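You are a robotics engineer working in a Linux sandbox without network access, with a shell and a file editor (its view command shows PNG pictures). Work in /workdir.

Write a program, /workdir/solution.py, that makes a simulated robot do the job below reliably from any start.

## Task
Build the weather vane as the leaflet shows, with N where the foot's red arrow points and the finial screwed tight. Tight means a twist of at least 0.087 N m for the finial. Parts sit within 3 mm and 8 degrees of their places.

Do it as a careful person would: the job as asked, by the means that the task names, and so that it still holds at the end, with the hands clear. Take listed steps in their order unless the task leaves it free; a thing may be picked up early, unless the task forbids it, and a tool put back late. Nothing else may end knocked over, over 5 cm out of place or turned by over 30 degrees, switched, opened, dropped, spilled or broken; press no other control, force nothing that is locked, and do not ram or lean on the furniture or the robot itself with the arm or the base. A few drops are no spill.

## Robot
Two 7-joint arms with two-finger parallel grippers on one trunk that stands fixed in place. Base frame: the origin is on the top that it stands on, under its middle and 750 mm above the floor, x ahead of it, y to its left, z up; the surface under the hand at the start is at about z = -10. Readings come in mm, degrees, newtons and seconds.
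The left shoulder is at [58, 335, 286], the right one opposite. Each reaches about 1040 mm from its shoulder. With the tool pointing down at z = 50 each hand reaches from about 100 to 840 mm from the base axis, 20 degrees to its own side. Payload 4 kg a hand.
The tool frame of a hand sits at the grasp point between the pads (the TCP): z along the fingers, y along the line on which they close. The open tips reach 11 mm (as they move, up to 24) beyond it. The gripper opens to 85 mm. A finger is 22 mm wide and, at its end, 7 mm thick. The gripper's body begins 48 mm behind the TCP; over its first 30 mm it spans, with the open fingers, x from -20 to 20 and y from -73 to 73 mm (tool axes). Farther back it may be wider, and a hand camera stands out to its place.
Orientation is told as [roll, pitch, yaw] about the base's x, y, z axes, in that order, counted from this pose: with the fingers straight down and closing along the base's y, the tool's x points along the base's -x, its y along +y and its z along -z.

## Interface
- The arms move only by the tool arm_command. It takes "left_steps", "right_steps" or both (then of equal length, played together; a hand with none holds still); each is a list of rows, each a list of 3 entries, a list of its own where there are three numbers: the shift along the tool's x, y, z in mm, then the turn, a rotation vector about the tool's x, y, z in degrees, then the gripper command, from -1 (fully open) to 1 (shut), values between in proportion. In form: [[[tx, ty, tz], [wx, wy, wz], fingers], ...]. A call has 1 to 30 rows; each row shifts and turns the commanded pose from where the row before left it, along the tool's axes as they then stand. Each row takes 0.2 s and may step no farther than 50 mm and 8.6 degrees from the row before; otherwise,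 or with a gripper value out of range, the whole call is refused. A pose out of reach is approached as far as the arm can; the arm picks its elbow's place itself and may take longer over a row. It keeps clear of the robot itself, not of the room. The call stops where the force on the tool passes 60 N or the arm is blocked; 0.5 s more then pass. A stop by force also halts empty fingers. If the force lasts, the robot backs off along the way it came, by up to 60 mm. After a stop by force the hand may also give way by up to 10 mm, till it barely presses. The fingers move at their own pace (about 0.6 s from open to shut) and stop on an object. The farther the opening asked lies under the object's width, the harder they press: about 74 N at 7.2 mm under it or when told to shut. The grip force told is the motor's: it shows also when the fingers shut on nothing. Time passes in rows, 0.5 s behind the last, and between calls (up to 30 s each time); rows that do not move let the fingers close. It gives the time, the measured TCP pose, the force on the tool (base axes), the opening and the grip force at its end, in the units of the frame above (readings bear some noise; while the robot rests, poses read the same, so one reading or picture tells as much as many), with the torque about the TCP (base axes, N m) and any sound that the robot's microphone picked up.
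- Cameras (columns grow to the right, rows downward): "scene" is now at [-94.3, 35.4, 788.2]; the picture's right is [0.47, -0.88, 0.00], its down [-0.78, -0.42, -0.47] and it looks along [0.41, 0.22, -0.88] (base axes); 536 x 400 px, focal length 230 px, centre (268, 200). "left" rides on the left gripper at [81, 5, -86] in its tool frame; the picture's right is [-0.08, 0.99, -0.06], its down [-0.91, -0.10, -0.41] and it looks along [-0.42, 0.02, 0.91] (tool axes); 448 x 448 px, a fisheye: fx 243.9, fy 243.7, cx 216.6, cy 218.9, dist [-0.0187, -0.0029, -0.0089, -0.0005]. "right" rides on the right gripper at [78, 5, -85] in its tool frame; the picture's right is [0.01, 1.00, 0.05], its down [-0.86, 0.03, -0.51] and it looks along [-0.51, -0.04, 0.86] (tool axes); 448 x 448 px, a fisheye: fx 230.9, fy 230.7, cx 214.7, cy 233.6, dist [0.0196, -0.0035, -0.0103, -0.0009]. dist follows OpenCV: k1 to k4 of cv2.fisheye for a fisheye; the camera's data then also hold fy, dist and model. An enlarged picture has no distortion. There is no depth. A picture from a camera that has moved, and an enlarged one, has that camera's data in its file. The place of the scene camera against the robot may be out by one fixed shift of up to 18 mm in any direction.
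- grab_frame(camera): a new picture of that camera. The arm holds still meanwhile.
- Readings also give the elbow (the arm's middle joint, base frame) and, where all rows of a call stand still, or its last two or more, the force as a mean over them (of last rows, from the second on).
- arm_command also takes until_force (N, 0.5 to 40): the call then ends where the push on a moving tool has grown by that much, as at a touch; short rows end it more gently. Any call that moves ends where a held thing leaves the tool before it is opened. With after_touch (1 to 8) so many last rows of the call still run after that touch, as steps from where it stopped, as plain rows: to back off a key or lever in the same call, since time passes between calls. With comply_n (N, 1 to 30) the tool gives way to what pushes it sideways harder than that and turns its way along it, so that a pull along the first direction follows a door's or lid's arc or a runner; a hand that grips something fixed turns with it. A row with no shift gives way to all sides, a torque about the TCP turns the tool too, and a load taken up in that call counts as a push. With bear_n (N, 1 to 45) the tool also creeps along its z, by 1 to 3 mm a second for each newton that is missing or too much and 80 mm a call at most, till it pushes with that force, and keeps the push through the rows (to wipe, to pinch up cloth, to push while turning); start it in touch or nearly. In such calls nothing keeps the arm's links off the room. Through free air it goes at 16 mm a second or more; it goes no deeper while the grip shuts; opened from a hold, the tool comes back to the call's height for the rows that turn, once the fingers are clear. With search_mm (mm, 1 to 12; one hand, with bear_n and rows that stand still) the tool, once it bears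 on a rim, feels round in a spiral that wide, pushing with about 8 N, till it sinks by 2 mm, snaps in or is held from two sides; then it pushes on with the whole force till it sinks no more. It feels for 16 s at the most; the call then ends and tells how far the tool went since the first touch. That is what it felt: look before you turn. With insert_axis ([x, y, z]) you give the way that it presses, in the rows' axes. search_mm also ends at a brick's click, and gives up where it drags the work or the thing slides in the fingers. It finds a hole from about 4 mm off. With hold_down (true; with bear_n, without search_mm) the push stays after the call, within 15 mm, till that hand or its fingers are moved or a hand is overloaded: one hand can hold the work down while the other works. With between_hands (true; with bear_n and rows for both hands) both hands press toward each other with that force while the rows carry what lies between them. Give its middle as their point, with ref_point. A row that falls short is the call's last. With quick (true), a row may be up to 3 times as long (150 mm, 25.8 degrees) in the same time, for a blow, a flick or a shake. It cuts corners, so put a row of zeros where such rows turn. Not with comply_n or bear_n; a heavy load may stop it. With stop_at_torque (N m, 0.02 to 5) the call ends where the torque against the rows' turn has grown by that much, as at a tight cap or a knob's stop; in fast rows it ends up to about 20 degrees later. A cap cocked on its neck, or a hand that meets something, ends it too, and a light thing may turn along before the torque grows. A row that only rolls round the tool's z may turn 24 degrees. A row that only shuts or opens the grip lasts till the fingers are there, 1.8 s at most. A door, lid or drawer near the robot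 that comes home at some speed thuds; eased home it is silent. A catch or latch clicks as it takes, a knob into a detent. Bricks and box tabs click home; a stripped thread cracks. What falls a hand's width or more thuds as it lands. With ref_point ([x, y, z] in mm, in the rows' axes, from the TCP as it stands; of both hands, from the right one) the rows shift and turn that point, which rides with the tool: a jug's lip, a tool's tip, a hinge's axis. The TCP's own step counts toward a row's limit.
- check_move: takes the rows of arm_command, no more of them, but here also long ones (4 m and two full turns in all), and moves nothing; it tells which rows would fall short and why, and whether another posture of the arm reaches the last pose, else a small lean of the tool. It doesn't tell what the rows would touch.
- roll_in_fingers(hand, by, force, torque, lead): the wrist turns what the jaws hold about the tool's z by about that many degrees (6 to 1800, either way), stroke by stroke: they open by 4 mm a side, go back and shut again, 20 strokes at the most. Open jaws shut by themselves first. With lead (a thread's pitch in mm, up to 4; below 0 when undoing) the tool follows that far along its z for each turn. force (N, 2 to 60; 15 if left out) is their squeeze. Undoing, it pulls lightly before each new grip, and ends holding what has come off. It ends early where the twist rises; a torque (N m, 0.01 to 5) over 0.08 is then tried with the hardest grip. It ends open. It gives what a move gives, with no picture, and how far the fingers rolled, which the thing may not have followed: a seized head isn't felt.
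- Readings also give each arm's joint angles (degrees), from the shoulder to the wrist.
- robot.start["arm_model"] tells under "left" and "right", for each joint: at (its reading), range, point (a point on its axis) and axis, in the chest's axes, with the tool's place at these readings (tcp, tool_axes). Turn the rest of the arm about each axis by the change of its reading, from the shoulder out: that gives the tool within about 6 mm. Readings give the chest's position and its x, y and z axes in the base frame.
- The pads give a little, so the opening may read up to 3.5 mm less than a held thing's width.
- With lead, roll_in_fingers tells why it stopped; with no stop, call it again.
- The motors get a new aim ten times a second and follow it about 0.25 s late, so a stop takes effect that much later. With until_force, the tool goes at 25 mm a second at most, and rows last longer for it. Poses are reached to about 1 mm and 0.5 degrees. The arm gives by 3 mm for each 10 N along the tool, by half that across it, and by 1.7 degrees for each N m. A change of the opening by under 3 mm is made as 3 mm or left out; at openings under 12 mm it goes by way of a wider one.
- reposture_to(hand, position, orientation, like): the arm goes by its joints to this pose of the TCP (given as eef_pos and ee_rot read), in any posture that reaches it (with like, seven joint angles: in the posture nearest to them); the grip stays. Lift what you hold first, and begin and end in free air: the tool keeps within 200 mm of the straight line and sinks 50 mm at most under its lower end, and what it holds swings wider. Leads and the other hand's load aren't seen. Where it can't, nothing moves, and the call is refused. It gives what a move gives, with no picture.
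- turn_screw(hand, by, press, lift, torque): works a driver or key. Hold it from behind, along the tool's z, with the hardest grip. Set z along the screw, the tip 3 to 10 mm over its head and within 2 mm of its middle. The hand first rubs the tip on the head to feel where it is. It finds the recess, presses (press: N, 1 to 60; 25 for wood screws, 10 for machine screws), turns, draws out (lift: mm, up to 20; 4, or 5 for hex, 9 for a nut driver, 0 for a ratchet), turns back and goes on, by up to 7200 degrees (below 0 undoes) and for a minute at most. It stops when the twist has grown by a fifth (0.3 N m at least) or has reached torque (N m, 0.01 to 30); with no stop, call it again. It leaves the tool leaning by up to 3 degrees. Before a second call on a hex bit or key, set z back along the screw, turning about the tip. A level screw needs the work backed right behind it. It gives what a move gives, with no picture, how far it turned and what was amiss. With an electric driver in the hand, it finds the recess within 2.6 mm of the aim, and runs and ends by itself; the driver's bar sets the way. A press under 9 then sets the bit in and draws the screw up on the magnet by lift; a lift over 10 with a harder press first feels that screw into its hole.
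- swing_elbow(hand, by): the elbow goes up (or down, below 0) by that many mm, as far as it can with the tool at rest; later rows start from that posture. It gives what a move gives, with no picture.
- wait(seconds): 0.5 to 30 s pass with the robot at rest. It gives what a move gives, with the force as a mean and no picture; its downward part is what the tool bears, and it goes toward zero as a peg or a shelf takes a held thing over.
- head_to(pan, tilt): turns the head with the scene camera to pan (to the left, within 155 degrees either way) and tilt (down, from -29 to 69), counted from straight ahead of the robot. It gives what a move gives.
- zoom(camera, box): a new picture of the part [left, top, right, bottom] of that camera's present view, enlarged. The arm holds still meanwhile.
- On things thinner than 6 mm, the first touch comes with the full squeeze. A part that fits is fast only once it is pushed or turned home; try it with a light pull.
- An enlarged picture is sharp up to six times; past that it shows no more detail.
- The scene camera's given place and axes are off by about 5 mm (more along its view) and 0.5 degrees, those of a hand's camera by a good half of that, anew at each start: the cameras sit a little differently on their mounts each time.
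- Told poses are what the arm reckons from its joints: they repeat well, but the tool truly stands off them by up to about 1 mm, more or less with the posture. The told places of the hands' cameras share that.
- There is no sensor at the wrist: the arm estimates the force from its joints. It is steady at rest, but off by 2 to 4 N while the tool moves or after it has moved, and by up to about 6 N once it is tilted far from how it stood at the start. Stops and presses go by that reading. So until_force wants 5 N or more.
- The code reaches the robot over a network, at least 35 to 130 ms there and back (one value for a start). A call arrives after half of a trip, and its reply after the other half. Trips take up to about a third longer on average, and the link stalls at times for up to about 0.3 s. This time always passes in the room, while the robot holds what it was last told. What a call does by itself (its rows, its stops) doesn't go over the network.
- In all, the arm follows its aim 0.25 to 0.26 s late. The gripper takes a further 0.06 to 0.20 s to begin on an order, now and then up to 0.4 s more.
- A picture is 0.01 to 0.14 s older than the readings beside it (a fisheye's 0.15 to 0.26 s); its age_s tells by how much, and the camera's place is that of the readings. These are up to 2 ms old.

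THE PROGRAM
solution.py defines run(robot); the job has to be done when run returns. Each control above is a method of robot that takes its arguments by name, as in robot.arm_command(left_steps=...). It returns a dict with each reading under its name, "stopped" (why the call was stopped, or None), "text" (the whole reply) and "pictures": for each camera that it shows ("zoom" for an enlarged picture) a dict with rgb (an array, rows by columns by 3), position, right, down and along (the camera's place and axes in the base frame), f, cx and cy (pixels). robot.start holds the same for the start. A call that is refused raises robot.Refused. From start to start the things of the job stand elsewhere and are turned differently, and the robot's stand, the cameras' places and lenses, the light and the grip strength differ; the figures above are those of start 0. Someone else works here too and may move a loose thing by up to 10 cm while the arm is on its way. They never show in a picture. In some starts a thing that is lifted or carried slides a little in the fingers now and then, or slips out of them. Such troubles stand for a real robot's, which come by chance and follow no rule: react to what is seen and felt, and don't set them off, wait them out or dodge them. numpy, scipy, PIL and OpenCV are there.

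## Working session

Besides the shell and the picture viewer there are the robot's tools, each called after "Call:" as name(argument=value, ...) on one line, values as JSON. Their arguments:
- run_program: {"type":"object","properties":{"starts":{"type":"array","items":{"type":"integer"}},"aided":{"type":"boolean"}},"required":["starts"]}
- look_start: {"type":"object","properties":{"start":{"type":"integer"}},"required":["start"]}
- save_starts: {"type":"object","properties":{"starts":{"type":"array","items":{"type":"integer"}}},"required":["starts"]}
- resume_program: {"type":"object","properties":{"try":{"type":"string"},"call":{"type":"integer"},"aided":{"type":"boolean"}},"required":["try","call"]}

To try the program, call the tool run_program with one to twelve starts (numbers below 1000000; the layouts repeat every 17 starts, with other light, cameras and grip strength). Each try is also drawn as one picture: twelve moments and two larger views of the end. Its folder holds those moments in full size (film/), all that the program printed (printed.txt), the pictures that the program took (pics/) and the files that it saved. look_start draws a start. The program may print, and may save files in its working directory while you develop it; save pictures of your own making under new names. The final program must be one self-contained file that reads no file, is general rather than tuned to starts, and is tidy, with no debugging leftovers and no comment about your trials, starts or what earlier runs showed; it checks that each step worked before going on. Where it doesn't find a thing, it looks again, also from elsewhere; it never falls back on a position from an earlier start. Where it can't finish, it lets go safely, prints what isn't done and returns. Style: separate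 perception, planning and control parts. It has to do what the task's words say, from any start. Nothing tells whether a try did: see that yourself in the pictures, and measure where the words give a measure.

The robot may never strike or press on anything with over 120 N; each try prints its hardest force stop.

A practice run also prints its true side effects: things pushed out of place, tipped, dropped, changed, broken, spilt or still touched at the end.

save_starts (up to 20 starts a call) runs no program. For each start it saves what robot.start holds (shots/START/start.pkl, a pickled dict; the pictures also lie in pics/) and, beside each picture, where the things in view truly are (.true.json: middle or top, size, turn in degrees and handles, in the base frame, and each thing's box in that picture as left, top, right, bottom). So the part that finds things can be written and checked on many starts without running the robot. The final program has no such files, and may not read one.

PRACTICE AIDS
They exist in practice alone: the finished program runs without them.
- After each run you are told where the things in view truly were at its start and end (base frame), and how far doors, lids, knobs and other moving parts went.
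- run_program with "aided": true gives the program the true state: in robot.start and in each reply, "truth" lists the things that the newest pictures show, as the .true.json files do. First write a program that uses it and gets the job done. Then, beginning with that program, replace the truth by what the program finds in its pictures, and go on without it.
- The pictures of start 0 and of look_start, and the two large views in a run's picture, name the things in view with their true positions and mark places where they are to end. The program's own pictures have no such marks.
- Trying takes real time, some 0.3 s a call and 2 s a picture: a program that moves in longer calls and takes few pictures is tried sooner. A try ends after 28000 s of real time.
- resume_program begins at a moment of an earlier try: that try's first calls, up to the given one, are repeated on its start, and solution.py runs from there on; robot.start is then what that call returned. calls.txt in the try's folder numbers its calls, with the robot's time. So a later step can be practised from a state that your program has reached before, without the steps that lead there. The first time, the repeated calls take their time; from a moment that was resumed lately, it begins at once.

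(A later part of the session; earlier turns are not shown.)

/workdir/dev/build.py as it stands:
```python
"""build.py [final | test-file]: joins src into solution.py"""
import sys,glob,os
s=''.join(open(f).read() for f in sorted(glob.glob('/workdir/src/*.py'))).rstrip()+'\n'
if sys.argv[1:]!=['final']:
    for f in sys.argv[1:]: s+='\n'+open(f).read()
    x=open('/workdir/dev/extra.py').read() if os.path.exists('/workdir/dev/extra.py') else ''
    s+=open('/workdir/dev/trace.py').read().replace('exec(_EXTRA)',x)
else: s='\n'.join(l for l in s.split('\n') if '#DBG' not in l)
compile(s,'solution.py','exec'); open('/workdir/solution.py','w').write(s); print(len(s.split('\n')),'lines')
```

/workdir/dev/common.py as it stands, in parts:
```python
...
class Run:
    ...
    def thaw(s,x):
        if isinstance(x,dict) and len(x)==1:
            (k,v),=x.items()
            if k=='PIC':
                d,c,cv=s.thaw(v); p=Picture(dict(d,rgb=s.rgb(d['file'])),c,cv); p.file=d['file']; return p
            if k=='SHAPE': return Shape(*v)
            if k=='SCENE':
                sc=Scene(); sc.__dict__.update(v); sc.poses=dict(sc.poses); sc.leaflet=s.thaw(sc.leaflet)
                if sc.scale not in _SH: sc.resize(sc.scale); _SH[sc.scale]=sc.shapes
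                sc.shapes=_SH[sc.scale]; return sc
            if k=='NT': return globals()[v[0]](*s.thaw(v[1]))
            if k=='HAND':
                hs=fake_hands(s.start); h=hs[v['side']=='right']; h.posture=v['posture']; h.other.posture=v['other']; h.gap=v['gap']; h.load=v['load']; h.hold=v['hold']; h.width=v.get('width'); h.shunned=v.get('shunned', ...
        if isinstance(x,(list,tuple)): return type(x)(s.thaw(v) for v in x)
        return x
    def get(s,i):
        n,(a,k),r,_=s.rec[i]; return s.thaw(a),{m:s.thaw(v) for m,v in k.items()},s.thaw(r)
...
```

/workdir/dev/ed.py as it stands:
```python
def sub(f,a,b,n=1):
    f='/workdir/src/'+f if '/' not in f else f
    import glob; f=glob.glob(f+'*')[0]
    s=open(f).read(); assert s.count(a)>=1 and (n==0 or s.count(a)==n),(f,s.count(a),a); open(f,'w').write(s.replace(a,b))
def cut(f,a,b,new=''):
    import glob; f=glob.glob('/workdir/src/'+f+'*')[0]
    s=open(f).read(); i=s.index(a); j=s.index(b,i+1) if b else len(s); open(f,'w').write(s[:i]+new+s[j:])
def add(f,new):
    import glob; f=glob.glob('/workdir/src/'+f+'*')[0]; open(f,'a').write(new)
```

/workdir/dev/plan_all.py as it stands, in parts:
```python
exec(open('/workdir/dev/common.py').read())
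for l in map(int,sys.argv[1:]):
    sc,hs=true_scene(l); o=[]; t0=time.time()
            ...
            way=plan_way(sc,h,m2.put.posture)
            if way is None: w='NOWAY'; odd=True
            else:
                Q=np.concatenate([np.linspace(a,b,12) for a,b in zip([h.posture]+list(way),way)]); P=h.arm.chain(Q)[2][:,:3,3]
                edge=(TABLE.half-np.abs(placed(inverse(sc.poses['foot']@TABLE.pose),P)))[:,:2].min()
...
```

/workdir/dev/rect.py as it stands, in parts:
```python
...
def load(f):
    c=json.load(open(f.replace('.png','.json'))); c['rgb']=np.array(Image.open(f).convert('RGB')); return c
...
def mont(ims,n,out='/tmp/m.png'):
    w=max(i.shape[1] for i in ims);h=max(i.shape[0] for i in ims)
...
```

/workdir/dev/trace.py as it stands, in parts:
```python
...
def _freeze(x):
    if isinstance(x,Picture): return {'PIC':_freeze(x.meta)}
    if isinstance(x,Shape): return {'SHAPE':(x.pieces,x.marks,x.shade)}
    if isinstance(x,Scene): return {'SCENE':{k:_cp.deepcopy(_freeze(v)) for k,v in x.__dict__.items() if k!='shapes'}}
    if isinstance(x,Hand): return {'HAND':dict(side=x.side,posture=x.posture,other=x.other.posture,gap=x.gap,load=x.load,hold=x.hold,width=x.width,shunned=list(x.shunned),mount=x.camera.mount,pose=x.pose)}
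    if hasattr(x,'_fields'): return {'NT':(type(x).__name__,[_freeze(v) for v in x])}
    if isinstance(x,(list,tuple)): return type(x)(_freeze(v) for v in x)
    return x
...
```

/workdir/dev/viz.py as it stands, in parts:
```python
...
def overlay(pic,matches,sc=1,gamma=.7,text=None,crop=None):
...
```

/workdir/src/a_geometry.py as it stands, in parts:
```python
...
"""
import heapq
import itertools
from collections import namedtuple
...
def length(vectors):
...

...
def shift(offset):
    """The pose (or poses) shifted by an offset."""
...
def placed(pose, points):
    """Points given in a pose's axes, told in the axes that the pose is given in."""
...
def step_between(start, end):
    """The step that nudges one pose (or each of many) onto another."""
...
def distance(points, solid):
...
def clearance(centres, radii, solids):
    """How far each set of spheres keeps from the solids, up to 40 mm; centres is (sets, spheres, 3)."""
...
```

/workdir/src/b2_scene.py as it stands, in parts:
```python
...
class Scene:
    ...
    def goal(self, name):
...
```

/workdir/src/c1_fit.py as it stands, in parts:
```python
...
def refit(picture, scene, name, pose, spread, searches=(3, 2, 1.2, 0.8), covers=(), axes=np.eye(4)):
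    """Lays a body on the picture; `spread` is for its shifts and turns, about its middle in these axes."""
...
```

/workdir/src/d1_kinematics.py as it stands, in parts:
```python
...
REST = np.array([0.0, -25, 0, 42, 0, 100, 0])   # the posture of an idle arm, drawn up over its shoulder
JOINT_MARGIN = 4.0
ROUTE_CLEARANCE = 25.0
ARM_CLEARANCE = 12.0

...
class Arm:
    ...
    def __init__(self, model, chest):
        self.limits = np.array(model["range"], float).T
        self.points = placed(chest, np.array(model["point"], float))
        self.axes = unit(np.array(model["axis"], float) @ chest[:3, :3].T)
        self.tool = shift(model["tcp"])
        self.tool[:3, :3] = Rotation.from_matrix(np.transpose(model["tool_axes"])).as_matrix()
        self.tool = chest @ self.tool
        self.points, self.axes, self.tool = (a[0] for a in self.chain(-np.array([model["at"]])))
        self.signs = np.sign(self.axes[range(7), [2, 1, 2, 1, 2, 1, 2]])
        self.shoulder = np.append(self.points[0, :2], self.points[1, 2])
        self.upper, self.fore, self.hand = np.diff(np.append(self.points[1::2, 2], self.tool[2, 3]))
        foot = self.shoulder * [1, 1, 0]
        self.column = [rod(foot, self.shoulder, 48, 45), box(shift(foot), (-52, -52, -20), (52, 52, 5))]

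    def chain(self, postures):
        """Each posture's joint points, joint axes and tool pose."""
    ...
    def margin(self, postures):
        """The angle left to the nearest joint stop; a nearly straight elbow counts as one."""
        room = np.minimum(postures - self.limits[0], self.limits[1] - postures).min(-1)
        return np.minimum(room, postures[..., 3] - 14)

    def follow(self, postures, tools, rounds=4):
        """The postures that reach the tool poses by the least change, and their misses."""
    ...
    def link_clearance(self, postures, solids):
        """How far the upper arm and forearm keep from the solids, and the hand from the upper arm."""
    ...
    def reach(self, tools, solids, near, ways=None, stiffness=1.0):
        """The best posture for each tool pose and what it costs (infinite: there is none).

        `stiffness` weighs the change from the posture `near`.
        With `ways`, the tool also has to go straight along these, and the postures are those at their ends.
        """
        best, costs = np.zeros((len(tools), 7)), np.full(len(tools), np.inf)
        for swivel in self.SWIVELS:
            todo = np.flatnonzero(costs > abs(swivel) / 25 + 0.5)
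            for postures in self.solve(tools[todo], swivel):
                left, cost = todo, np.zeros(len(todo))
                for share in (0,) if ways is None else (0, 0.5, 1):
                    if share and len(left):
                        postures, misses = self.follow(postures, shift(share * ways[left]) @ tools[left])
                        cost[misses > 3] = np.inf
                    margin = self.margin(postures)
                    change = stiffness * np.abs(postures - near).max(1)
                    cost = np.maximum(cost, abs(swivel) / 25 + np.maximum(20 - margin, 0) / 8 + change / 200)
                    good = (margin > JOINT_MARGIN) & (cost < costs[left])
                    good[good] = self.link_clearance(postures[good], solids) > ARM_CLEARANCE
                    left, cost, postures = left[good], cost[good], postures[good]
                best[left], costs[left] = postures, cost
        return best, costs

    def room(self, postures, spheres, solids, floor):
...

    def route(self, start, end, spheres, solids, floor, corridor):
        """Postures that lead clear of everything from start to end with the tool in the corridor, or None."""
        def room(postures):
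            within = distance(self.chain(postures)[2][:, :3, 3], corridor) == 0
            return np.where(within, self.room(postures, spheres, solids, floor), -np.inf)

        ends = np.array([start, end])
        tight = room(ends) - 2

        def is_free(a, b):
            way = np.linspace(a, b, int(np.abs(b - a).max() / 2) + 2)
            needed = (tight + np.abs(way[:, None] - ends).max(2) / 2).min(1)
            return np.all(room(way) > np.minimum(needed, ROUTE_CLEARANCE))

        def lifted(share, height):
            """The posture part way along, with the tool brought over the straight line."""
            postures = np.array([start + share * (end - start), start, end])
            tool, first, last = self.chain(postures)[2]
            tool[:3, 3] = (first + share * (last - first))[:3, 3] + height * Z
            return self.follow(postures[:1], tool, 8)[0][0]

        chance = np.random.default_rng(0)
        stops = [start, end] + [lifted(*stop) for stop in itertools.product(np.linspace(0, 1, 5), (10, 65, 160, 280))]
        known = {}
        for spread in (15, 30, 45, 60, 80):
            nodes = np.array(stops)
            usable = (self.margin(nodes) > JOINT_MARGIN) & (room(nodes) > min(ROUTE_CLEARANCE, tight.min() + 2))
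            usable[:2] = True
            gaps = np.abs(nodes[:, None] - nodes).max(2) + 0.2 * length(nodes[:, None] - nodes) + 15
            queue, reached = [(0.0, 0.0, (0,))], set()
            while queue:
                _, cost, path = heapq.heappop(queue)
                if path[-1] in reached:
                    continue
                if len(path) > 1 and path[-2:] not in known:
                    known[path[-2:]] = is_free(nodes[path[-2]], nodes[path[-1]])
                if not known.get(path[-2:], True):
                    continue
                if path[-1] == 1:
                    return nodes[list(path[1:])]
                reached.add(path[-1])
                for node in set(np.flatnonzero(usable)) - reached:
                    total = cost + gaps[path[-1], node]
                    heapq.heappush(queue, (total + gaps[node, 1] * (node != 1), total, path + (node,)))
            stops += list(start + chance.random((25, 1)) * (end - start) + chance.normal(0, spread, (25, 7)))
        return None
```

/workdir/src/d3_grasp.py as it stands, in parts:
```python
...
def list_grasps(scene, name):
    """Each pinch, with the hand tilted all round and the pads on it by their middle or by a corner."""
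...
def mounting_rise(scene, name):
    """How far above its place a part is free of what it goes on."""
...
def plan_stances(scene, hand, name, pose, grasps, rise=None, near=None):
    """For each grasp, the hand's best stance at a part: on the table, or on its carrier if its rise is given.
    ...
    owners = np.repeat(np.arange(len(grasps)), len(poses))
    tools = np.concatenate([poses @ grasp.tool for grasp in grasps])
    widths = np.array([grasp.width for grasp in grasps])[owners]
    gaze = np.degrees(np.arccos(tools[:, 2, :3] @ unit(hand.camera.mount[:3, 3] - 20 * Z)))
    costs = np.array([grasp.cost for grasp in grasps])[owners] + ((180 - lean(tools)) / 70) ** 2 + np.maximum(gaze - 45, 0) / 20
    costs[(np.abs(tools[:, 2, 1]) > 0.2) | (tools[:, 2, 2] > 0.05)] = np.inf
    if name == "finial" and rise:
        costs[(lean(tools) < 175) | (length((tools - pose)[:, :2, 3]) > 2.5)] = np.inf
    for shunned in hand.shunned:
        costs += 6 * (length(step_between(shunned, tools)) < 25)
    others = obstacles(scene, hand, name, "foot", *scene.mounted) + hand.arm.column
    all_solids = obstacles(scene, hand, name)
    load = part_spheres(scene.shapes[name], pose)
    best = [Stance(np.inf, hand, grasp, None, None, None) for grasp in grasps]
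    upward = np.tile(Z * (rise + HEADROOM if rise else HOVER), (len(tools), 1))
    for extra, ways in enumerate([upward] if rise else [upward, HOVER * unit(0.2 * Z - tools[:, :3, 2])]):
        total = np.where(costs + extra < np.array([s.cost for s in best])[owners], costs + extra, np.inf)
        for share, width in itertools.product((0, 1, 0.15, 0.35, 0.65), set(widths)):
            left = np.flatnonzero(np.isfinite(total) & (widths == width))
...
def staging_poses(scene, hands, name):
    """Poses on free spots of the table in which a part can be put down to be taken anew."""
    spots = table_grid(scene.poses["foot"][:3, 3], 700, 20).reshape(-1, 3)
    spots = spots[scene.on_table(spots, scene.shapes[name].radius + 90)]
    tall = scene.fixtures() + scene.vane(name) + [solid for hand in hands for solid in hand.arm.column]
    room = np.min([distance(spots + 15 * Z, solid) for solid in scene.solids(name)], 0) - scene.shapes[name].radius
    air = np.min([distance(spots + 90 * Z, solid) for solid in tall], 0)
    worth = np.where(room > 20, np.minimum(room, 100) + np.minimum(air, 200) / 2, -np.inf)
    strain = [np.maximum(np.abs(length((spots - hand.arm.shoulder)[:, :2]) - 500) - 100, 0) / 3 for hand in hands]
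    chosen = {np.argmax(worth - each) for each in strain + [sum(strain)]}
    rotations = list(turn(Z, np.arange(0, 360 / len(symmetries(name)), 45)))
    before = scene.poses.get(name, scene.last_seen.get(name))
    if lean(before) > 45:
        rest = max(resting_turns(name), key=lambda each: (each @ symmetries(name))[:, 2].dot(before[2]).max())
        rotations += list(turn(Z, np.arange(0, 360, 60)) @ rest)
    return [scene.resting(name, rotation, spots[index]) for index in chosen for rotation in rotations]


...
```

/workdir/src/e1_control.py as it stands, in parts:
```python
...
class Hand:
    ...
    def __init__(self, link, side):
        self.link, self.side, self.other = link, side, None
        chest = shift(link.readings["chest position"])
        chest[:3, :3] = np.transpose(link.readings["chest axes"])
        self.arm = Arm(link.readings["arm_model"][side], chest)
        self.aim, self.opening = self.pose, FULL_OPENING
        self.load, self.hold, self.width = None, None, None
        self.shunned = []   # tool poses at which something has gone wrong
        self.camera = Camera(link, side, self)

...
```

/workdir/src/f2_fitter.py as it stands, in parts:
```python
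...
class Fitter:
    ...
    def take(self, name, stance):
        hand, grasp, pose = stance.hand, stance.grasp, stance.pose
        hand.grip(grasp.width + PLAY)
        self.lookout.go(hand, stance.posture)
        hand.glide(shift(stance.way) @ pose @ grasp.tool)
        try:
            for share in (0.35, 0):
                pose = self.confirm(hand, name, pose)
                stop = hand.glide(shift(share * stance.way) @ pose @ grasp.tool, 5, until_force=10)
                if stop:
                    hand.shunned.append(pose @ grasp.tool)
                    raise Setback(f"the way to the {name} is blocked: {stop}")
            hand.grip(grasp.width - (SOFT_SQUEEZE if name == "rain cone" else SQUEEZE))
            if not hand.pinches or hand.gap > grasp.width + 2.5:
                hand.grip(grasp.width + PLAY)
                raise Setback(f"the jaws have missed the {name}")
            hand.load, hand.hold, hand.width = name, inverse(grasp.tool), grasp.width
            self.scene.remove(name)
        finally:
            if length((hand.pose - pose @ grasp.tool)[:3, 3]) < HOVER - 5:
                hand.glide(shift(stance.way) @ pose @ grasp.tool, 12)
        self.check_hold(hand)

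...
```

```bash
cd /workdir && sed -i "s/^for l in map(int,sys.argv\[1:\]):/_rt=Arm.route; CASES=[]\ndef _r(s,*a):\n    t=time.time(); r=_rt(s,*a)\n    if r is None or time.time()-t>1: CASES.append((l,n,s,a,r is None)); pickle.dump(CASES,open(f'\/tmp\/cases{sys.argv[1]}.pkl','wb'))\n    return r\nArm.route=_r\n&/" dev/plan_all.py; export OMP_NUM_THREADS=1; python3 dev/plan_all.py 0 3 14 > /tmp/a & python3 dev/plan_all.py 9 15 7 > /tmp/b; wait
cat > /tmp/t.py <<'EOF'
exec(open('/workdir/dev/common.py').read())
for f in glob.glob('/tmp/cases*.pkl'):
  for l,n,arm,a,no in pickle.load(open(f,'rb')):
    s,e,sp,so,fl,co=a
    if co.half[0]<1500: continue
    E=np.array([s,e]); T=arm.chain(E)[2]; c=placed(T,sp[:,:3])
    print(l,n,no,s.round(),e.round(),T[:,:3,3].round().tolist(),'hand',clearance(c,sp[:,3],so+arm.column),'link',arm.link_clearance(E,so),'floor',(c[...,2]-sp[:,3]).min(1)-fl,arm.margin(E))
print(arm.limits)
EOF
python3 /tmp/t.py
```

```text
9 short sleeve True [ 45.  38.   2.  90. -53.  80. 130.] [ 73.  45.  -2. 118.  71. -45. -20.] [[212.0, 144.0, 245.0], [-1.0, 231.0, 102.0]] hand [40.   16.68] link [40. 40.] floor [170.12  27.05] [36.54 27.19]
9 finial False [  0. -25.   0.  42.   0. 100.   0.] [ 151.   59.   -1.   90. -105.  -69.   34.] [[250.0, 329.0, 827.0], [-261.0, -163.0, 99.0]] hand [40. 40.] link [40. 40.] floor [753.02  24.34] [17.   24.38]
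9 finial True [ 151.   59.   -1.   90. -105.  -69.   34.] [101.  48.   3.  94. -65.  53. -51.] [[-261.0, -163.0, 99.0], [-241.0, -171.0, 102.0]] hand [40. 40.] link [40.   32.01] floor [4.1  6.08] [24.38 51.31]
9 finial True [153.  24.  -0. 121.   0.  35. -93.] [ 73.  28.   0.  79.  -0.  72. -14.] [[-256.0, -171.0, 103.0], [204.0, 149.0, 250.0]] hand [40.   17.53] link [40. 40.] floor [  6.08 153.12] [21.9  44.89]
15 W True [  0. -25.   0.  42.   0. 100.   0.] [ 132.   21.   -3.  119.   12.   45. -132.] [[250.0, -329.0, 827.0], [-136.0, -69.0, 131.0]] hand [40.  17.6] link [40. 40.] floor [752.99  59.13] [17.   25.55]
7 finial True [75. 51.  0. 37. -0. 92. 18.] [ 102.   53.   -2.   83. -133.  -70.   43.] [[222.0, 289.0, 254.0], [149.0, 186.0, 88.0]] hand [27.84 15.17] link [40.   23.71] floor [183.59  12.99] [23.1  41.61]
0 finial True [  79.   47.   -3.   81. -142.  -54.   76.] [  95.   61.   -1.   83. -109.  -73.   37.] [[298.0, -220.0, 107.0], [285.0, -220.0, 99.0]] hand [40.   16.59] link [40.   23.92] floor [32.93 24.34] [32.6  44.31]
3 long sleeve True [  0. -25.   0.  42.   0. 100.   0.] [ 136.   63.   58.   73.  -26.   96. -134.] [[250.0, -329.0, 827.0], [-35.0, 82.0, 119.0]] hand [40.    8.84] link [40.   27.59] floor [753.06  44.12] [17.   20.63]
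3 long sleeve True [ 136.   63.   58.   73.  -26.   96. -134.] [ 82.  53.  -0.  42.  36.  91. -99.] [[-35.0, 82.0, 119.0], [322.0, 265.0, 266.0]] hand [21.85 19.33] link [27.59 40.  ] floor [  9.33 156.5 ] [20.63 26.26]
3 finial True [ 67.  44.  -0.  52.   3.  76. -23.] [ 60.  56.   1. 100.  97. -65. -27.] [[329.0, 261.0, 254.0], [75.0, 238.0, 99.0]] hand [40.    5.64] link [40. 40.] floor [181.85  24.34] [37.59 44.76]
14 copper ball True [ 67.  32.   1.  97. -16.  36.  41.] [ 94.  68. -29.  52.  81.  50. -85.] [[243.0, 195.0, 150.0], [-0.0, 501.0, 101.0]] hand [40.   18.38] link [40.   12.06] floor [76.51 26.36] [48.46 38.42]
14 copper ball True [ 94.  68. -29.  52.  81.  50. -85.] [ 56.  26. -20. 105.  25.   6. -15.] [[-0.0, 501.0, 101.0], [233.0, 276.0, 249.0]] hand [18.38 18.09] link [12.06 40.  ] floor [  8.09 155.37] [38.42 39.85]
[[-175. -126. -175.    2. -175. -117. -175.]
 [ 175.  126.  175.  145.  175.  117.  175.]]
```

```bash
cd /workdir && cat > /tmp/e.py <<'EOF'
import sys; sys.path.insert(0,'/workdir/dev')
from ed import *
cut('d1','    def route',None,'''    def route(self, start, end, spheres, solids, floor, corridor):
        """Postures that lead clear of everything from start to end with the tool in the corridor, or None.

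        Trees of free legs are grown from both ends till they meet; then corners are cut.
        """
        ends, chance = np.array([start, end]), np.random.default_rng(0)
        tight = self.room(ends, spheres, solids, floor) - 2
        places = self.chain(ends)[2][:, :3, 3]

        def furthest(a, b):
            """The posture up to which the leg from a to b is free: b itself, if all of it is."""
            leg = np.linspace(a, b, int(np.abs(b - a).max() / 1.5) + 2)
            needed = np.minimum((tight + np.abs(leg[:, None] - ends).max(2) / 4).min(1), ROUTE_CLEARANCE)
            blocked = self.room(leg, spheres, solids, floor) < needed
            blocked |= distance(self.chain(leg)[2][:, :3, 3], corridor) > 0
            return leg[int(0.7 * blocked.argmax())] if blocked.any() else b

        def grow(tree, aim):
            branch = min(tree, key=lambda each: length(each[-1] - aim))
            tree.append(branch + [furthest(branch[-1], aim)])
            return tree[-1]

        def some_posture(spread):
            """A posture somewhere between the ends, with the tool roughly over the straight line."""
            share = np.clip(chance.uniform(-0.3, 1.3), 0, 1)
            posture = [1 - share, share] @ ends + chance.normal(0, spread, (1, 7))
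            tool = self.chain(posture)[2]
            tool[0, :3, 3] = [1 - share, share] @ places + chance.normal(0, 3 * spread, 3) + chance.uniform(0, 250) * Z
            low, high = self.limits + [[JOINT_MARGIN], [-JOINT_MARGIN]]
            return np.clip(self.follow(posture, tool, 6)[0][0], low, high)

        trees, aim = ([[start]], [[end]]), end
        for attempt in range(500):
            first = grow(trees[attempt % 2], aim)
            second = grow(trees[1 - attempt % 2], first[-1])
            if second[-1] is first[-1]:
                break
            aim = some_posture(min(attempt / 2, 70) * chance.random())
        else:
            return None
        way = (first + second[-2::-1])[::(-1) ** attempt]
        for _ in range(4):
            ahead = [stop for a, b in zip(way, way[1:]) for stop in np.linspace(a, b, 4)[1:]]
            way = way[:1]
            while ahead:
                last = next((i for i in range(len(ahead))[::-1] if furthest(way[0], ahead[i]) is ahead[i]), 0)
                way, ahead = [ahead[last]] + way, ahead[last + 1:]
        return way[1:]


''')
sub('d1','''        """The angle left to the nearest joint stop; a nearly straight elbow counts as one."""
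        room = np.minimum(postures - self.limits[0], self.limits[1] - postures).min(-1)
        return np.minimum(room, postures[..., 3] - 14)''','''        """The angle left to the nearest joint stop."""
        return np.minimum(postures - self.limits[0], self.limits[1] - postures).min(-1)''')
sub('d1','''float).T
''','''float).T
        self.limits[0, 3] = STRAIGHTEST_ELBOW
''')
sub('d1','JOINT_MARGIN = 4.0\n','JOINT_MARGIN = 4.0\nSTRAIGHTEST_ELBOW = 14.0\n')
sub('a_','import heapq\n','')
EOF
python3 /tmp/e.py; cat > /tmp/t.py <<'EOF'
exec(open('/workdir/dev/common.py').read())
for f in glob.glob('/tmp/cases*.pkl'):
  for l,n,arm,a,no in pickle.load(open(f,'rb')):
    s,e,sp,so,fl,co=a; arm.limits[0,3]=14; t=time.time(); w=arm.route(*a)
    o=None
    if w is not None:
        Q=np.concatenate([np.linspace(a,b,22) for a,b in zip([s]+list(w),w)]); P=arm.chain(Q)[2][:,:3,3]
        o=len(w),np.abs(np.diff(Q,axis=0)).max(1).sum().round(),np.abs(e-s).max().round(),length(np.diff(P,axis=0)).sum().round(),P[:,2].max().round(),arm.room(Q,sp,so,fl).min().round()
    print(l,n,co.half[2].round(),f'{time.time()-t:.1f}s',*(o or [None]))
EOF
python3 /tmp/t.py
```

```text
9 short sleeve 2072.0 2.5s 3 320.0 150.0 1171.0 369.0 17.0
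9 N 89.0 2.9s 4 128.0 123.0 498.0 208.0 9.0
9 N 189.0 0.8s 2 164.0 123.0 625.0 322.0 9.0
9 finial 2364.0 2.8s 3 266.0 169.0 1449.0 827.0 24.0
9 finial 81.0 4.9s None
9 finial 181.0 4.8s None
9 finial 2001.0 4.8s 4 285.0 122.0 1408.0 523.0 4.0
9 finial 154.0 4.6s None
9 finial 254.0 1.3s 3 112.0 80.0 829.0 370.0 6.0
9 finial 2074.0 1.4s 3 173.0 80.0 999.0 524.0 6.0
15 W 2348.0 0.7s 3 181.0 132.0 1006.0 827.0 18.0
15 W 89.0 5.7s None
7 compass cross 154.0 0.4s 2 68.0 47.0 333.0 297.0 9.0
7 compass cross 254.0 0.4s 2 78.0 47.0 356.0 320.0 9.0
7 W 90.0 0.3s 2 54.0 53.0 275.0 218.0 9.0
7 finial 2083.0 2.1s 3 216.0 162.0 984.0 484.0 13.0
0 W 90.0 1.5s 3 111.0 95.0 485.0 229.0 9.0
0 E 90.0 0.9s 3 215.0 113.0 461.0 221.0 9.0
0 finial 2004.0 0.4s 2 132.0 39.0 123.0 142.0 17.0
3 long sleeve 2354.0 5.0s None
3 long sleeve 154.0 5.3s None
3 long sleeve 254.0 5.4s None
3 long sleeve 2074.0 5.3s None
3 finial 2077.0 1.0s 3 153.0 141.0 666.0 254.0 6.0
14 copper ball 2024.0 5.6s None
14 copper ball 154.0 6.1s None
14 copper ball 254.0 5.6s None
14 copper ball 2074.0 5.7s None
```

```bash
cd /workdir && cat > /tmp/e.py <<'EOF'
import sys; sys.path.insert(0,'/workdir/dev')
from ed import *
sub('d1','''            needed = np.minimum((tight + np.abs(leg[:, None] - ends).max(2) / 4).min(1), ROUTE_CLEARANCE)
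''','''            away = np.abs(leg[:, None] - ends).max(2)
            needed = np.minimum(tight + away / 5, ROUTE_CLEARANCE + np.minimum(away / 8, 10)).min(1)
''')
sub('d1','ROUTE_CLEARANCE = 25.0','ROUTE_CLEARANCE = 10.0')
EOF
python3 /tmp/e.py; python3 /tmp/t.py; cat > /tmp/t2.py <<'EOF'
exec(open('/workdir/dev/common.py').read())
for f in glob.glob('/tmp/cases*.pkl'):
  for l,n,arm,a,no in pickle.load(open(f,'rb')):
    s,e,sp,so,fl,co=a
    if (l,n) not in((3,'long sleeve'),(14,'copper ball')) or co.half[2]>200: continue
    T=arm.chain(s[None])[2]
    for d in(X,-X,Y,-Y,Z):
        q=s[None]; o=[]
        for h in range(0,200,20):
            q=arm.follow(q,shift(d*h)@T)[0]; o.append(arm.room(q,sp,so,fl)[0].round())
        print(l,d,np.array(o))
EOF
python3 /tmp/t2.py
```

```text
9 short sleeve 2072.0 0.9s 4 204.0 150.0 795.0 245.0 13.0
9 N 89.0 3.3s 2 150.0 123.0 472.0 198.0 9.0
9 N 189.0 0.8s 2 166.0 123.0 622.0 321.0 9.0
9 finial 2364.0 2.7s 5 301.0 169.0 1482.0 827.0 20.0
9 finial 81.0 5.0s None
9 finial 181.0 4.8s None
9 finial 2001.0 4.2s 3 339.0 122.0 2642.0 819.0 4.0
9 finial 154.0 4.6s None
9 finial 254.0 1.2s 3 107.0 80.0 825.0 367.0 6.0
9 finial 2074.0 1.3s 3 164.0 80.0 930.0 486.0 6.0
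15 W 2348.0 0.6s 3 179.0 132.0 1009.0 827.0 12.0
15 W 89.0 5.4s None
7 compass cross 154.0 0.4s 3 52.0 47.0 273.0 262.0 9.0
7 compass cross 254.0 0.4s 3 52.0 47.0 273.0 262.0 9.0
7 W 90.0 0.3s 3 53.0 53.0 255.0 200.0 9.0
7 finial 2083.0 2.1s 3 218.0 162.0 904.0 435.0 13.0
0 W 90.0 0.3s 2 101.0 95.0 525.0 217.0 9.0
0 E 90.0 0.9s 3 208.0 113.0 438.0 221.0 9.0
0 finial 2004.0 0.4s 2 51.0 39.0 259.0 227.0 14.0
3 long sleeve 2354.0 4.8s None
3 long sleeve 154.0 5.3s None
3 long sleeve 254.0 5.1s None
3 long sleeve 2074.0 5.0s None
3 finial 2077.0 0.6s 2 153.0 141.0 766.0 273.0 6.0
14 copper ball 2024.0 1.3s 4 153.0 126.0 682.0 211.0 12.0
14 copper ball 154.0 5.6s None
14 copper ball 254.0 5.4s None
14 copper ball 2074.0 5.4s None
3 [1. 0. 0.] [  9.   9.   9.   0.  -8. -19. -28. -37. -43. -49.]
3 [-1. -0. -0.] [9. 9. 9. 9. 9. 9. 9. 9. 9. 9.]
3 [0. 1. 0.] [  9.   9.   9.   4. -12. -30. -51. -58. -58. -58.]
3 [-0. -1. -0.] [  9.   5. -11. -23. -23. -23. -28. -28. -22.  -9.]
3 [0. 0. 1.] [  9.  21.  15.   9.   3.  -4. -10. -16. -23. -29.]
14 [1. 0. 0.] [  8.  -3. -17. -34. -51. -55. -55. -55. -55. -55.]
14 [-1. -0. -0.] [  8.   8.   8.   7.  -7. -22. -38. -54. -58. -58.]
14 [0. 1. 0.] [   8.    6.   -1.   -3.  -36.  -50.  -50. -127.  -31.   37.]
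14 [-0. -1. -0.] [  8.   8.   1.  -9. -14. -14. -12. -12. -13. -13.]
14 [0. 0. 1.] [  8.   5.  -1.  -7. -15. -23. -31. -39. -47. -55.]
```

```bash
cd /workdir && cat > /tmp/e.py <<'EOF'
import sys; sys.path.insert(0,'/workdir/dev')
from ed import *
cut('d1','                    margin = self.margin(postures)\n                    change','                    left, cost, postures = left[good]','''                    margin = self.margin(postures)
                    strain = (abs(swivel) / 25 + np.maximum(20 - margin, 0) / 8 + np.maximum(np.abs(postures[:, 0]) - 105, 0) / 12
                              + stiffness * np.abs(postures - near).max(1) / 200
                              + 4 * sum(np.abs(postures - shunned).max(1) < 35 for shunned in self.shunned))
                    good = (margin > JOINT_MARGIN) & (np.maximum(cost, strain) < costs[left])
                    room = self.link_clearance(postures[good], solids)
                    cost[good] = np.maximum(cost[good], strain[good] + (40 - room) / 10)
                    good[good] = (room > ARM_CLEARANCE) & (cost[good] < costs[left[good]])
''')
sub('d1','''        foot = self.shoulder * [1, 1, 0]
''','''        self.shunned = []   # postures at which something has gone wrong
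        foot = self.shoulder * [1, 1, 0]
''')
sub('d3','''    for shunned in hand.shunned:
        costs += 6 * (length(step_between(shunned, tools)) < 25)
''','')
sub('e1','''        self.shunned = []   # tool poses at which something has gone wrong
''','')
sub('f2','hand.shunned.append(pose @ grasp.tool)','hand.arm.shunned.append(stance.posture)')
sub('f1','''        if way is None:
''','''        if way is None:
            hand.arm.shunned.append(posture)
''')
sub('d3','''np.minimum(air, 200) / 2, -np.inf)
''','''np.minimum(air, 200) / 2, -np.inf)
    worth -= length(spots - scene.poses["foot"][:3, 3]) / 10 + np.maximum(100 - spots[:, 0], 0)
''')
sub('/workdir/dev/trace.py','shunned=list(x.shunned)','shunned=list(x.arm.shunned)')
sub('/workdir/dev/common.py','h.shunned=v.get','h.arm.shunned=v.get')
EOF
python3 /tmp/e.py; python3 dev/build.py; export OMP_NUM_THREADS=1; (python3 dev/plan_all.py 3 14 9 15 6 7 > /tmp/a 2>&1 &)
```

```text
1783 lines
```

Call:
run_program(starts=[0,1])

```text
start 0: the program ran to its end; ended at 666 s after 360 calls; force stops 0; side effects: none; picture: runs/021_start0/film.png
truly, at the start (base frame, mm): rain cone middle [311.0, 738.0, 1.0], turned -103.0 degrees; short sleeve middle [475.0, 684.0, 2.0], turned 147.0 degrees; compass cross middle [285.0, 452.0, 4.0], turned -41.0 degrees; copper ball middle [314.0, 150.0, 6.0], turned -40.0 degrees; long sleeve middle [469.0, 471.0, 11.0], turned -106.0 degrees; bearing ring middle [291.0, 671.0, -5.0], turned 109.0 degrees; fish vane middle [287.0, 13.0, 14.0], turned -39.0 degrees; north letter middle [455.0, 158.0, 20.0], turned 102.0 degrees; east letter middle [461.0, 308.0, 20.0], turned 112.0 degrees; south letter middle [255.0, -66.0, 20.0], turned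 -80.0 degrees; west letter middle [90.0, 68.0, 20.0], turned 168.0 degrees; finial middle [127.0, -36.0, 1.0], turned 127.0 degrees; leaflet middle [621.0, 167.0, 120.0], turned -105.0 degrees
truly, at the end (base frame, mm): rain cone middle [305.0, 283.0, 9.0], turned -158.0 degrees; compass cross middle [305.0, 282.0, 56.0], turned -101.0 degrees; copper ball middle [306.0, 281.0, 85.0], turned -79.0 degrees; long sleeve middle [305.0, 281.0, 122.0], turned -116.0 degrees; bearing ring middle [291.0, 671.0, -5.0], turned 109.0 degrees; fish vane middle [287.0, 13.0, 14.0], turned -39.0 degrees; north letter middle [393.0, 265.0, 82.0], turned -11.0 degrees; east letter middle [289.0, 194.0, 82.0], turned -101.0 degrees; south letter middle [218.0, 298.0, 82.0], turned -11.0 degrees; west letter middle [322.0, 369.0, 82.0], turned -101.0 degrees; finial middle [127.0, -36.0, 1.0], turned 127.0 degrees
Not done: the bearing ring could not be mounted
setbacks 1 [358 t645 r552] SETBACK

start 1: the program ran to its end; ended at 344 s after 223 calls; force stops 0; side effects: wv short is still touched; picture: runs/021_start1/film.png
truly, at the start (base frame, mm): rain cone middle [234.0, 320.0, 6.0], turned 47.0 degrees; short sleeve middle [495.0, 223.0, 7.0], turned -38.0 degrees; compass cross middle [576.0, 352.0, 9.0], turned -114.0 degrees; copper ball middle [670.0, 672.0, 11.0], turned 164.0 degrees; long sleeve middle [450.0, 135.0, 16.0], turned -127.0 degrees; bearing ring middle [543.0, 611.0, 0.0], turned 10.0 degrees; fish vane middle [325.0, 85.0, 19.0], turned 158.0 degrees; north letter middle [225.0, 186.0, 25.0], turned 74.0 degrees; east letter middle [331.0, 358.0, 25.0], turned 50.0 degrees; south letter middle [145.0, 281.0, 25.0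], turned -146.0 degrees; west letter middle [84.0, -178.0, 25.0], turned -148.0 degrees; finial middle [102.0, 179.0, 6.0], turned -131.0 degrees; leaflet middle [597.0, -18.0, 128.0], turned -139.0 degrees
truly, at the end (base frame, mm): rain cone middle [378.0, 229.0, 14.0], turned 30.0 degrees; short sleeve middle [264.0, 329.0, 813.0], turned 80.0 degrees; compass cross middle [576.0, 352.0, 9.0], turned -114.0 degrees; copper ball middle [670.0, 672.0, 11.0], turned 164.0 degrees; long sleeve middle [450.0, 135.0, 16.0], turned -127.0 degrees; bearing ring middle [543.0, 611.0, 0.0], turned 10.0 degrees; fish vane middle [325.0, 85.0, 19.0], turned 158.0 degrees; north letter middle [225.0, 186.0, 25.0], turned 74.0 degrees; east letter middle [331.0, 358.0, 25.0], turned 50.0 degrees; south letter middle [145.0, 281.0, 25.0], turned -146.0 degrees; west letter middle [84.0, -178.0, 25.0], turned -148.0 degrees; finial middle [102.0, 179.0, 6.0], turned -131.0 degrees
Not done: the short sleeve could not be mounted
setbacks 6 [219 t332 r290] REFUSED
```

```bash
cd /workdir && cat /tmp/a; W=200 dev/lg start0 | grep -E "=====|left|find_on|SETB|measure_hold|bear_n" | cut -c1-170; W=260 dev/lg start1 "===== short" | grep -v identify | tail -32
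```

```text
3 50s coppe:[l1.0 t27>1.5 t27 d56 z251 e58]
14 63s beari:[l7.4 t63/>2.2 t63 d27 z245 e315] finia:[l0.8 t-8>0.5 t-8 d32 z111 e328][l4.3 t64*>4.1 t-45 d123 z156 e313][r1.2 t0>1.1 t0 d74 z258 e360]
9 73s finia:[l2.7 t-8>1.6 t-8 d102 z159 e244][l4.3 t64*>4.4 t-45 d142 z150 e250][r0.9 t0>0.6 t0 d43 z258 e322]
15 128s finia:[l2.5 t-1>2.5 t-1 d165 z180 e305][l4.7 t64*>4.5 t-45 d145 z180 e274][r0.7 t0>0.6 t0 d40 z257 e259]
6 63s compa:[W l0.3 t0>0.3 t0 d20 z132 e324][r1.3 t54>1.2 t54 d24 z281 e372] E:[r6.8 t45*>2.7 t45 d154 z234 e42]
7 72s compa:[long  l2.5 t45>1.2 t45 d55 z172 e321][r1.2 t27>3.9 t27 d47 z262 e360] S:[l4.6 t54*>4.1 t54 d73 z145 e139] finia:[r6.3 t-26/>1.5 t-26 d25 z140 e299][r4.3 t64*>4.1 t-45 d123 z161 e328][r1.2 t0>1.1 t0 d74 z258 e360]
[119] plan_step#78 ===== rain cone l1.7 t54 w53.8 at [312. 738. -9.] > l2.0 t54 w53.8 at [306. 282. -1.] True
[133] measure_hold#81 p56 rain cone dw [-0. -0.2 0.1] rt [-0. 0.1 -0. ] sup 0.97 sh 0.92
[133] plan_step#82 ===== rain cone held > l1.4 t54 w53.8 at [306. 282. -1.] True
[136] measure_hold#83 p57 rain cone dw [-0. 0. 0.1] rt [0. 0.1 0. ] sup 0.96 sh 0.93
[139] left 0.22 rise 192.67 xy [-0.3 0.5]
[140] measure_hold#85 p58 rain cone dw [ 0. -0. 0.4] rt [0. 0. 0.] sup 0.95 sh 0.76
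[140] left 0.68
[148] find_on_carrier#86 p59 rain cone off [-0.2 0.1 -0.4 0. 0.1 0. ] sup 0.83 sh 0.60
[148] plan_step#87 ===== short sleeve l1.4 t54 w26.9 at [475. 684. -9.] > l1.6 t54 w26.9 at [306. 282. 20.] True
[161] measure_hold#90 p62 short sleeve dw [-0.5 0.1 0.8] rt [-0. 0.2 -0. ] sup 0.94 sh 0.87
[161] plan_step#91 ===== short sleeve held > l1.1 t54 w26.9 at [306. 282. 20.] True
[164] measure_hold#92 p63 short sleeve dw [-0.1 0.1 0.1] rt [ 0. -0.1 0. ] sup 0.94 sh 0.87
[167] left 1.27 rise 171.98 xy [-0.3 0.1]
[168] measure_hold#94 p64 short sleeve dw [-0.1 -0.3 0.1] rt [ 0. -0. 0.] sup 0.87 sh 0.65
[168] left 1.39
[175] find_on_carrier#95 p65 short sleeve off [ 0.1 -0. -0.7 0. -0. -0. ] sup 0.83 sh 0.72
[175] plan_step#96 ===== compass cross l2.9 t54 w26.9 at [286. 453. -9.] > l1.7 t54 w26.9 at [306. 282. 43.] True
[187] measure_hold#99 p68 compass cross dw [-0.5 0.2 -0.1] rt [ 0. -0. -0.] sup 0.92 sh 0.47
[187] plan_step#100 ===== compass cross held > l1.3 t54 w26.9 at [306. 282. 43.] True
[191] measure_hold#101 p69 compass cross dw [-0. 0.3 -0. ] rt [-0. -0. -0.] sup 0.92 sh 0.48
[194] left 0.57 rise 149.23 xy [-0.4 0.3]
[195] measure_hold#103 p70 compass cross dw [0.2 0.1 0.1] rt [ 0. -0. -0.] sup 0.92 sh 0.39
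[195] left 0.64
[200] find_on_carrier#104 p71 compass cross off [ 0. 0.1 -0. 0.2 0.1 -0.3] sup 0.82 sh 0.85
[200] plan_step#105 ===== S r1.1 t9 w8.3 at [255. -66. -9.] > r0.8 t9 w8.3 at [219. 298. 53.] True
[216] measure_hold#108 p74 S dw [ 0.2 -0.7 -0.2] rt [-0. 0.1 -0. ] sup 0.85 sh 0.46
[216] plan_step#109 ===== S held > r1.3 t9 w8.3 at [219. 298. 53.] True
[219] measure_hold#110 p75 S dw [0.2 0. 0.1] rt [-0. 0.1 -0. ] sup 0.88 sh 0.46
[221] left -2.88 rise 11.38 xy [-0.3 0.6]
[222] measure_hold#112 p76 S dw [-0.2 0. 0.2] rt [-0. 0.1 -0. ] sup 0.91 sh 0.39
[222] left -2.68
[228] find_on_carrier#113 p77 S off [-0.1 -1.3 -3. -0.3 -1.8 0.2] sup 0.89 sh 0.97
[228] plan_step#114 ===== N r1.8 t0 w8.3 at [456. 159. -9.] > r0.2 t-0 w8.3 at [392. 265. 53.] True
[239] measure_hold#117 p80 N dw [-0.2 0.6 -0.2] rt [-0. 0.1 -0. ] sup 0.88 sh 0.51
[239] plan_step#118 ===== N held > r1.8 t-0 w8.3 at [392. 265. 53.] True
[243] measure_hold#119 p81 N dw [0.4 0. 0. ] rt [-0. 0.1 -0. ] sup 0.82 sh 0.50
[245] left -2.31 rise 11.38 xy [ 1.3 -0.1]
[246] measure_hold#121 p82 N dw [ 0.1 -0. 0.1] rt [-0. 0.1 -0. ] sup 0.82 sh 0.51
[246] left -2.20
[252] find_on_carrier#122 p83 N off [ 1.2 -0.1 -0.5 -0.8 -0.4 1. ] sup 0.87 sh 0.98
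[252] plan_step#123 ===== W l2.3 t27 w8.3 at [91. 68. -9.] > l0.9 t27 w8.3 at [322. 368. 53.] True
[266] measure_hold#126 p86 W dw [-0.5 0.1 -0. ] rt [ 0. -0.1 0. ] sup 0.84 sh 0.36
[266] plan_step#127 ===== W held > l1.5 t27 w8.3 at [322. 368. 53.] True
[270] measure_hold#128 p87 W dw [-0.1 -0.2 0. ] rt [ 0. -0.1 0. ] sup 0.91 sh 0.37
[272] left -2.13 rise 11.38 xy [0.1 0.4]
[273] measure_hold#130 p88 W dw [-0.1 -0.1 0. ] rt [ 0. -0. 0.] sup 0.86 sh 0.33
[273] left -2.11
[279] find_on_carrier#131 p89 W off [-0. 0.1 -5. -0.5 1.2 -0.3] sup 0.71 sh 1.00
[279] plan_step#132 ===== E l1.8 t27 w8.3 at [461. 308. -9.] > l1.0 t27 w8.3 at [290. 195. 53.] True
[289] measure_hold#135 p92 E dw [ 0.1 -0.3 0.1] rt [-0. 0. -0.] sup 0.94 sh 0.33
[289] plan_step#136 ===== E held > l2.0 t27 w8.3 at [290. 195. 53.] True
[294] measure_hold#137 p93 E dw [-0. -0.3 -4.3] rt [-0. 2. 0.] sup 0.79 sh 0.28
[296] left -3.80 rise 11.38 xy [-0.2 -1.1]
[297] measure_hold#139 p94 E dw [0.2 0.3 4.9] rt [ 0. -2.1 0. ] sup 0.95 sh 0.48
[297] left 1.08
[303] find_on_carrier#140 p95 E off [ 0.4 -0.4 -0.5 -0.4 -0.2 0.7] sup 0.74 sh 0.96
[303] plan_step#141 ===== copper ball r1.5 t27 w37.2 at [316. 152. -9.] > r0.8 t27 w37.2 at [306. 282. 70.] True
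[320] measure_hold#144 p98 copper ball dw [0. 0.1 0.6] rt [ 0. -0. 0.] sup 0.94 sh 0.93
[320] plan_step#145 ===== copper ball held > r1.1 t27 w37.2 at [306. 282. 70.] True
[324] measure_hold#146 p99 copper ball dw [0. 0.2 0.4] rt [-0. -0. -0.] sup 0.95 sh 0.92
[327] left 1.22 rise 122.34 xy [0.2 0.2]
[328] measure_hold#148 p100 copper ball dw [0.1 0.1 0.2] rt [ 0. -0. 0.] sup 0.92 sh 0.75
[328] left 1.44
[335] find_on_carrier#149 p101 copper ball off [-0.1 -0.1 -0.3 0. 0. 0. ] sup 0.85 sh 0.78
[335] plan_step#150 ===== long sleeve r1.3 t45 w18.6 at [470. 472. -9.] > r1.0 t45 w18.6 at [306. 282. 101.] True
[346] measure_hold#153 p104 long sleeve dw [0. 0.4 4.3] rt [-0. 0.6 -0. ] sup 0.87 sh 0.84
[346] plan_step#154 ===== long sleeve held > r1.5 t44 w18.6 at [306. 282. 101.] True
[349] measure_hold#155 p105 long sleeve dw [ 0.8 1.8 -3.4] rt [0. 2.6 0. ] sup 0.92 sh 0.87
[351] left 1.21 rise 91.32 xy [0.1 1.4]
[352] measure_hold#157 p106 long sleeve dw [-0.2 -0.5 0.1] rt [0. 0.1 0. ] sup 0.91 sh 0.50
[352] left 1.43
[358] find_on_carrier#158 p107 long sleeve off [-0. 0. 0.8 -0. -0. 0. ] sup 0.90 sh 0.87
[358] SETBACK the bearing ring could not be mounted
[196] plan_step#144 ===== short sleeve l1.5 t54 w27.4 at [495. 222. -5.] > l1.7 t54 w27.4 at [377. 230. 25.] True
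[197]  l 1 [249.7 328.5 826.4] F [1.0 -1.1 -3.0] gap 43.70 0.00  
[202] SETBACK reposture_to was refused: it found no way there; nothing moved
[202] REFUSED reposture_to was refused: it found no way there; nothing moved
[203] SETBACK reposture_to was refused: it found no way there; nothing moved
[203] REFUSED reposture_to was refused: it found no way there; nothing moved
[210]  l 1 [501.3 232.0 102.3] F [0.4 -0.1 -1.8] gap 43.70 0.10  
[211] refit#145 p90 short sleeve d [-0.8 -0.2 0. 0. 0. 0. ] sup 0.87 sh 1.00
[212]  l 11 u10 [500.1 232.9 50.1] F [-0.8 -0.9 -0.7] gap 43.70 0.10  
[213] refit#146 p91 short sleeve d [-0.1 0.3 0. 0. 0. 0. ] sup 0.76 sh 1.00
[214]  l 6 u10 [500.4 232.5 22.5] F [0.6 -1.3 -0.7] gap 43.70 0.10  
[215]  l 1 [500.4 232.5 22.5] F [0.4 -1.3 -0.1] gap 27.10 68.40  
[216]  l 7 [500.3 233.1 102.0] F [0.1 -2.0 -3.3] gap 27.10 69.10  
[217] measure_hold#147 p92 short sleeve dw [-0.1 0. 3.4] rt [0. 1.3 0. ] sup 0.94 sh 0.85
[217] plan_step#148 None
[217] SETBACK the short sleeve could not be mounted
[219] SETBACK reposture_to was refused: it found no way there; nothing moved
[219] REFUSED reposture_to was refused: it found no way there; nothing moved
```

```bash
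cd /workdir && cat > /tmp/t.py <<'EOF'
exec(open('/workdir/dev/common.py').read())
R=Run('runs/021_start0'); a,k,r=R.get(159); sc,hs,n=a; print(sc.poses[n], sc.table)
g=list_grasps(sc,n)
for h in hs:
    print(np.array([s.cost for s in plan_stances(sc,h,n,sc.poses[n],g)]).round(0)); print(np.array([s.cost for s in plan_stances(sc,h,n,sc.goal(n),g,mounting_rise(sc,n))]).round(0))
ims=[]
for R,i in((Run('runs/021_start1'),147),(R,153),(R,137)):
    a,k,r=R.get(i); pic,sc,n,T,H,sq=a
    f=refit(pic,sc,n,T@H,(0.5, 0.2, 0.5, 0.2, 0.4, 0.2),(4, 3, 2, 1.2, 0.8),axes=T); print(n,f.support,r.support,step_between(T@H,f.pose))
    ims+=[overlay(pic,[x.match],crop=400,gamma=.55) for x in(f,r)]
mont(ims[::2]+ims[1::2],3)
EOF
python3 /tmp/t.py
```

```text
[[  0.     0.7    0.71 286.71]
 [ -0.     0.71  -0.7   23.75]
 [ -1.    -0.     0.     5.4 ]
 [  0.     0.     0.     1.  ]] -9.004970688201059
[inf inf inf inf inf inf inf inf inf inf inf inf inf inf inf inf inf inf inf inf inf inf inf inf inf inf inf inf inf inf inf inf inf inf inf inf inf inf inf inf inf inf
 inf inf inf inf inf inf inf inf inf inf inf inf inf inf inf inf inf inf inf inf inf inf inf inf inf inf inf inf inf inf inf inf inf inf inf inf inf inf inf inf inf inf
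 inf inf inf inf inf inf inf inf inf inf inf inf inf inf inf inf inf inf inf inf inf inf inf inf inf inf inf inf inf inf inf inf inf inf inf inf]
[inf inf inf inf inf inf inf inf inf inf inf inf inf inf inf inf inf inf inf inf inf inf inf inf inf inf inf inf inf inf  8.  7.  8.  6.  5.  6.  5.  5.  5.  4.  4.  4.
  4.  3.  4.  3.  3.  3.  2.  2.  2.  2.  1.  2.  2.  1.  1.  1.  1.  1.  2.  1.  2.  1.  1.  2.  1.  1.  1.  1.  1.  1.  1.  1.  1.  2.  1.  2.  2.  2.  2.  2.  2.  2.
  2.  2.  2.  3.  3.  3.  4.  4.  5. inf inf inf inf inf inf inf inf inf inf inf inf inf inf inf inf inf inf inf inf inf inf inf inf inf inf inf]
[inf inf inf inf inf inf inf inf inf inf inf inf inf inf inf inf inf inf inf inf inf inf inf inf inf inf inf inf inf inf inf inf inf inf inf inf inf inf inf inf inf inf
 inf inf inf inf inf inf inf inf inf inf inf inf inf inf inf inf inf inf inf inf inf inf inf inf inf inf inf inf inf inf inf inf inf inf inf inf inf inf inf inf inf inf
 inf inf inf inf inf inf inf inf inf inf inf inf inf inf inf inf inf inf inf inf inf inf inf inf inf inf inf inf inf inf inf inf inf inf inf inf]
[inf inf inf inf inf inf inf inf inf inf inf inf inf inf inf inf inf inf inf inf inf inf inf inf inf inf inf inf inf inf  6.  6.  7.  6.  5.  6.  5.  5.  5.  4.  4.  4.
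  4.  3.  4.  3.  3.  3.  3.  2.  3.  2.  2.  2.  2.  1.  1.  1.  1.  1.  1.  1.  1.  1.  1.  1.  1.  1.  1.  1.  0.  1.  1.  0.  1.  1.  1.  1.  1.  1.  1.  2.  1.  2.
  2.  1.  2.  2.  2.  2.  3.  3.  3. inf inf inf inf inf inf inf inf inf inf inf inf inf inf inf inf inf inf inf inf inf inf inf inf inf inf inf]
short sleeve 0.7720070422535209 0.9382171226831421 [-0.27 -0.24  0.16  0.01 -0.    0.  ]
long sleeve 0.6949316267359051 0.870834059087321 [ 0.01  0.48  0.09 -0.   -0.01 -0.  ]
E 0.6297198778445056 0.7940010030558421 [-0.04 -0.36  0.1   0.02  0.   -0.01]
```

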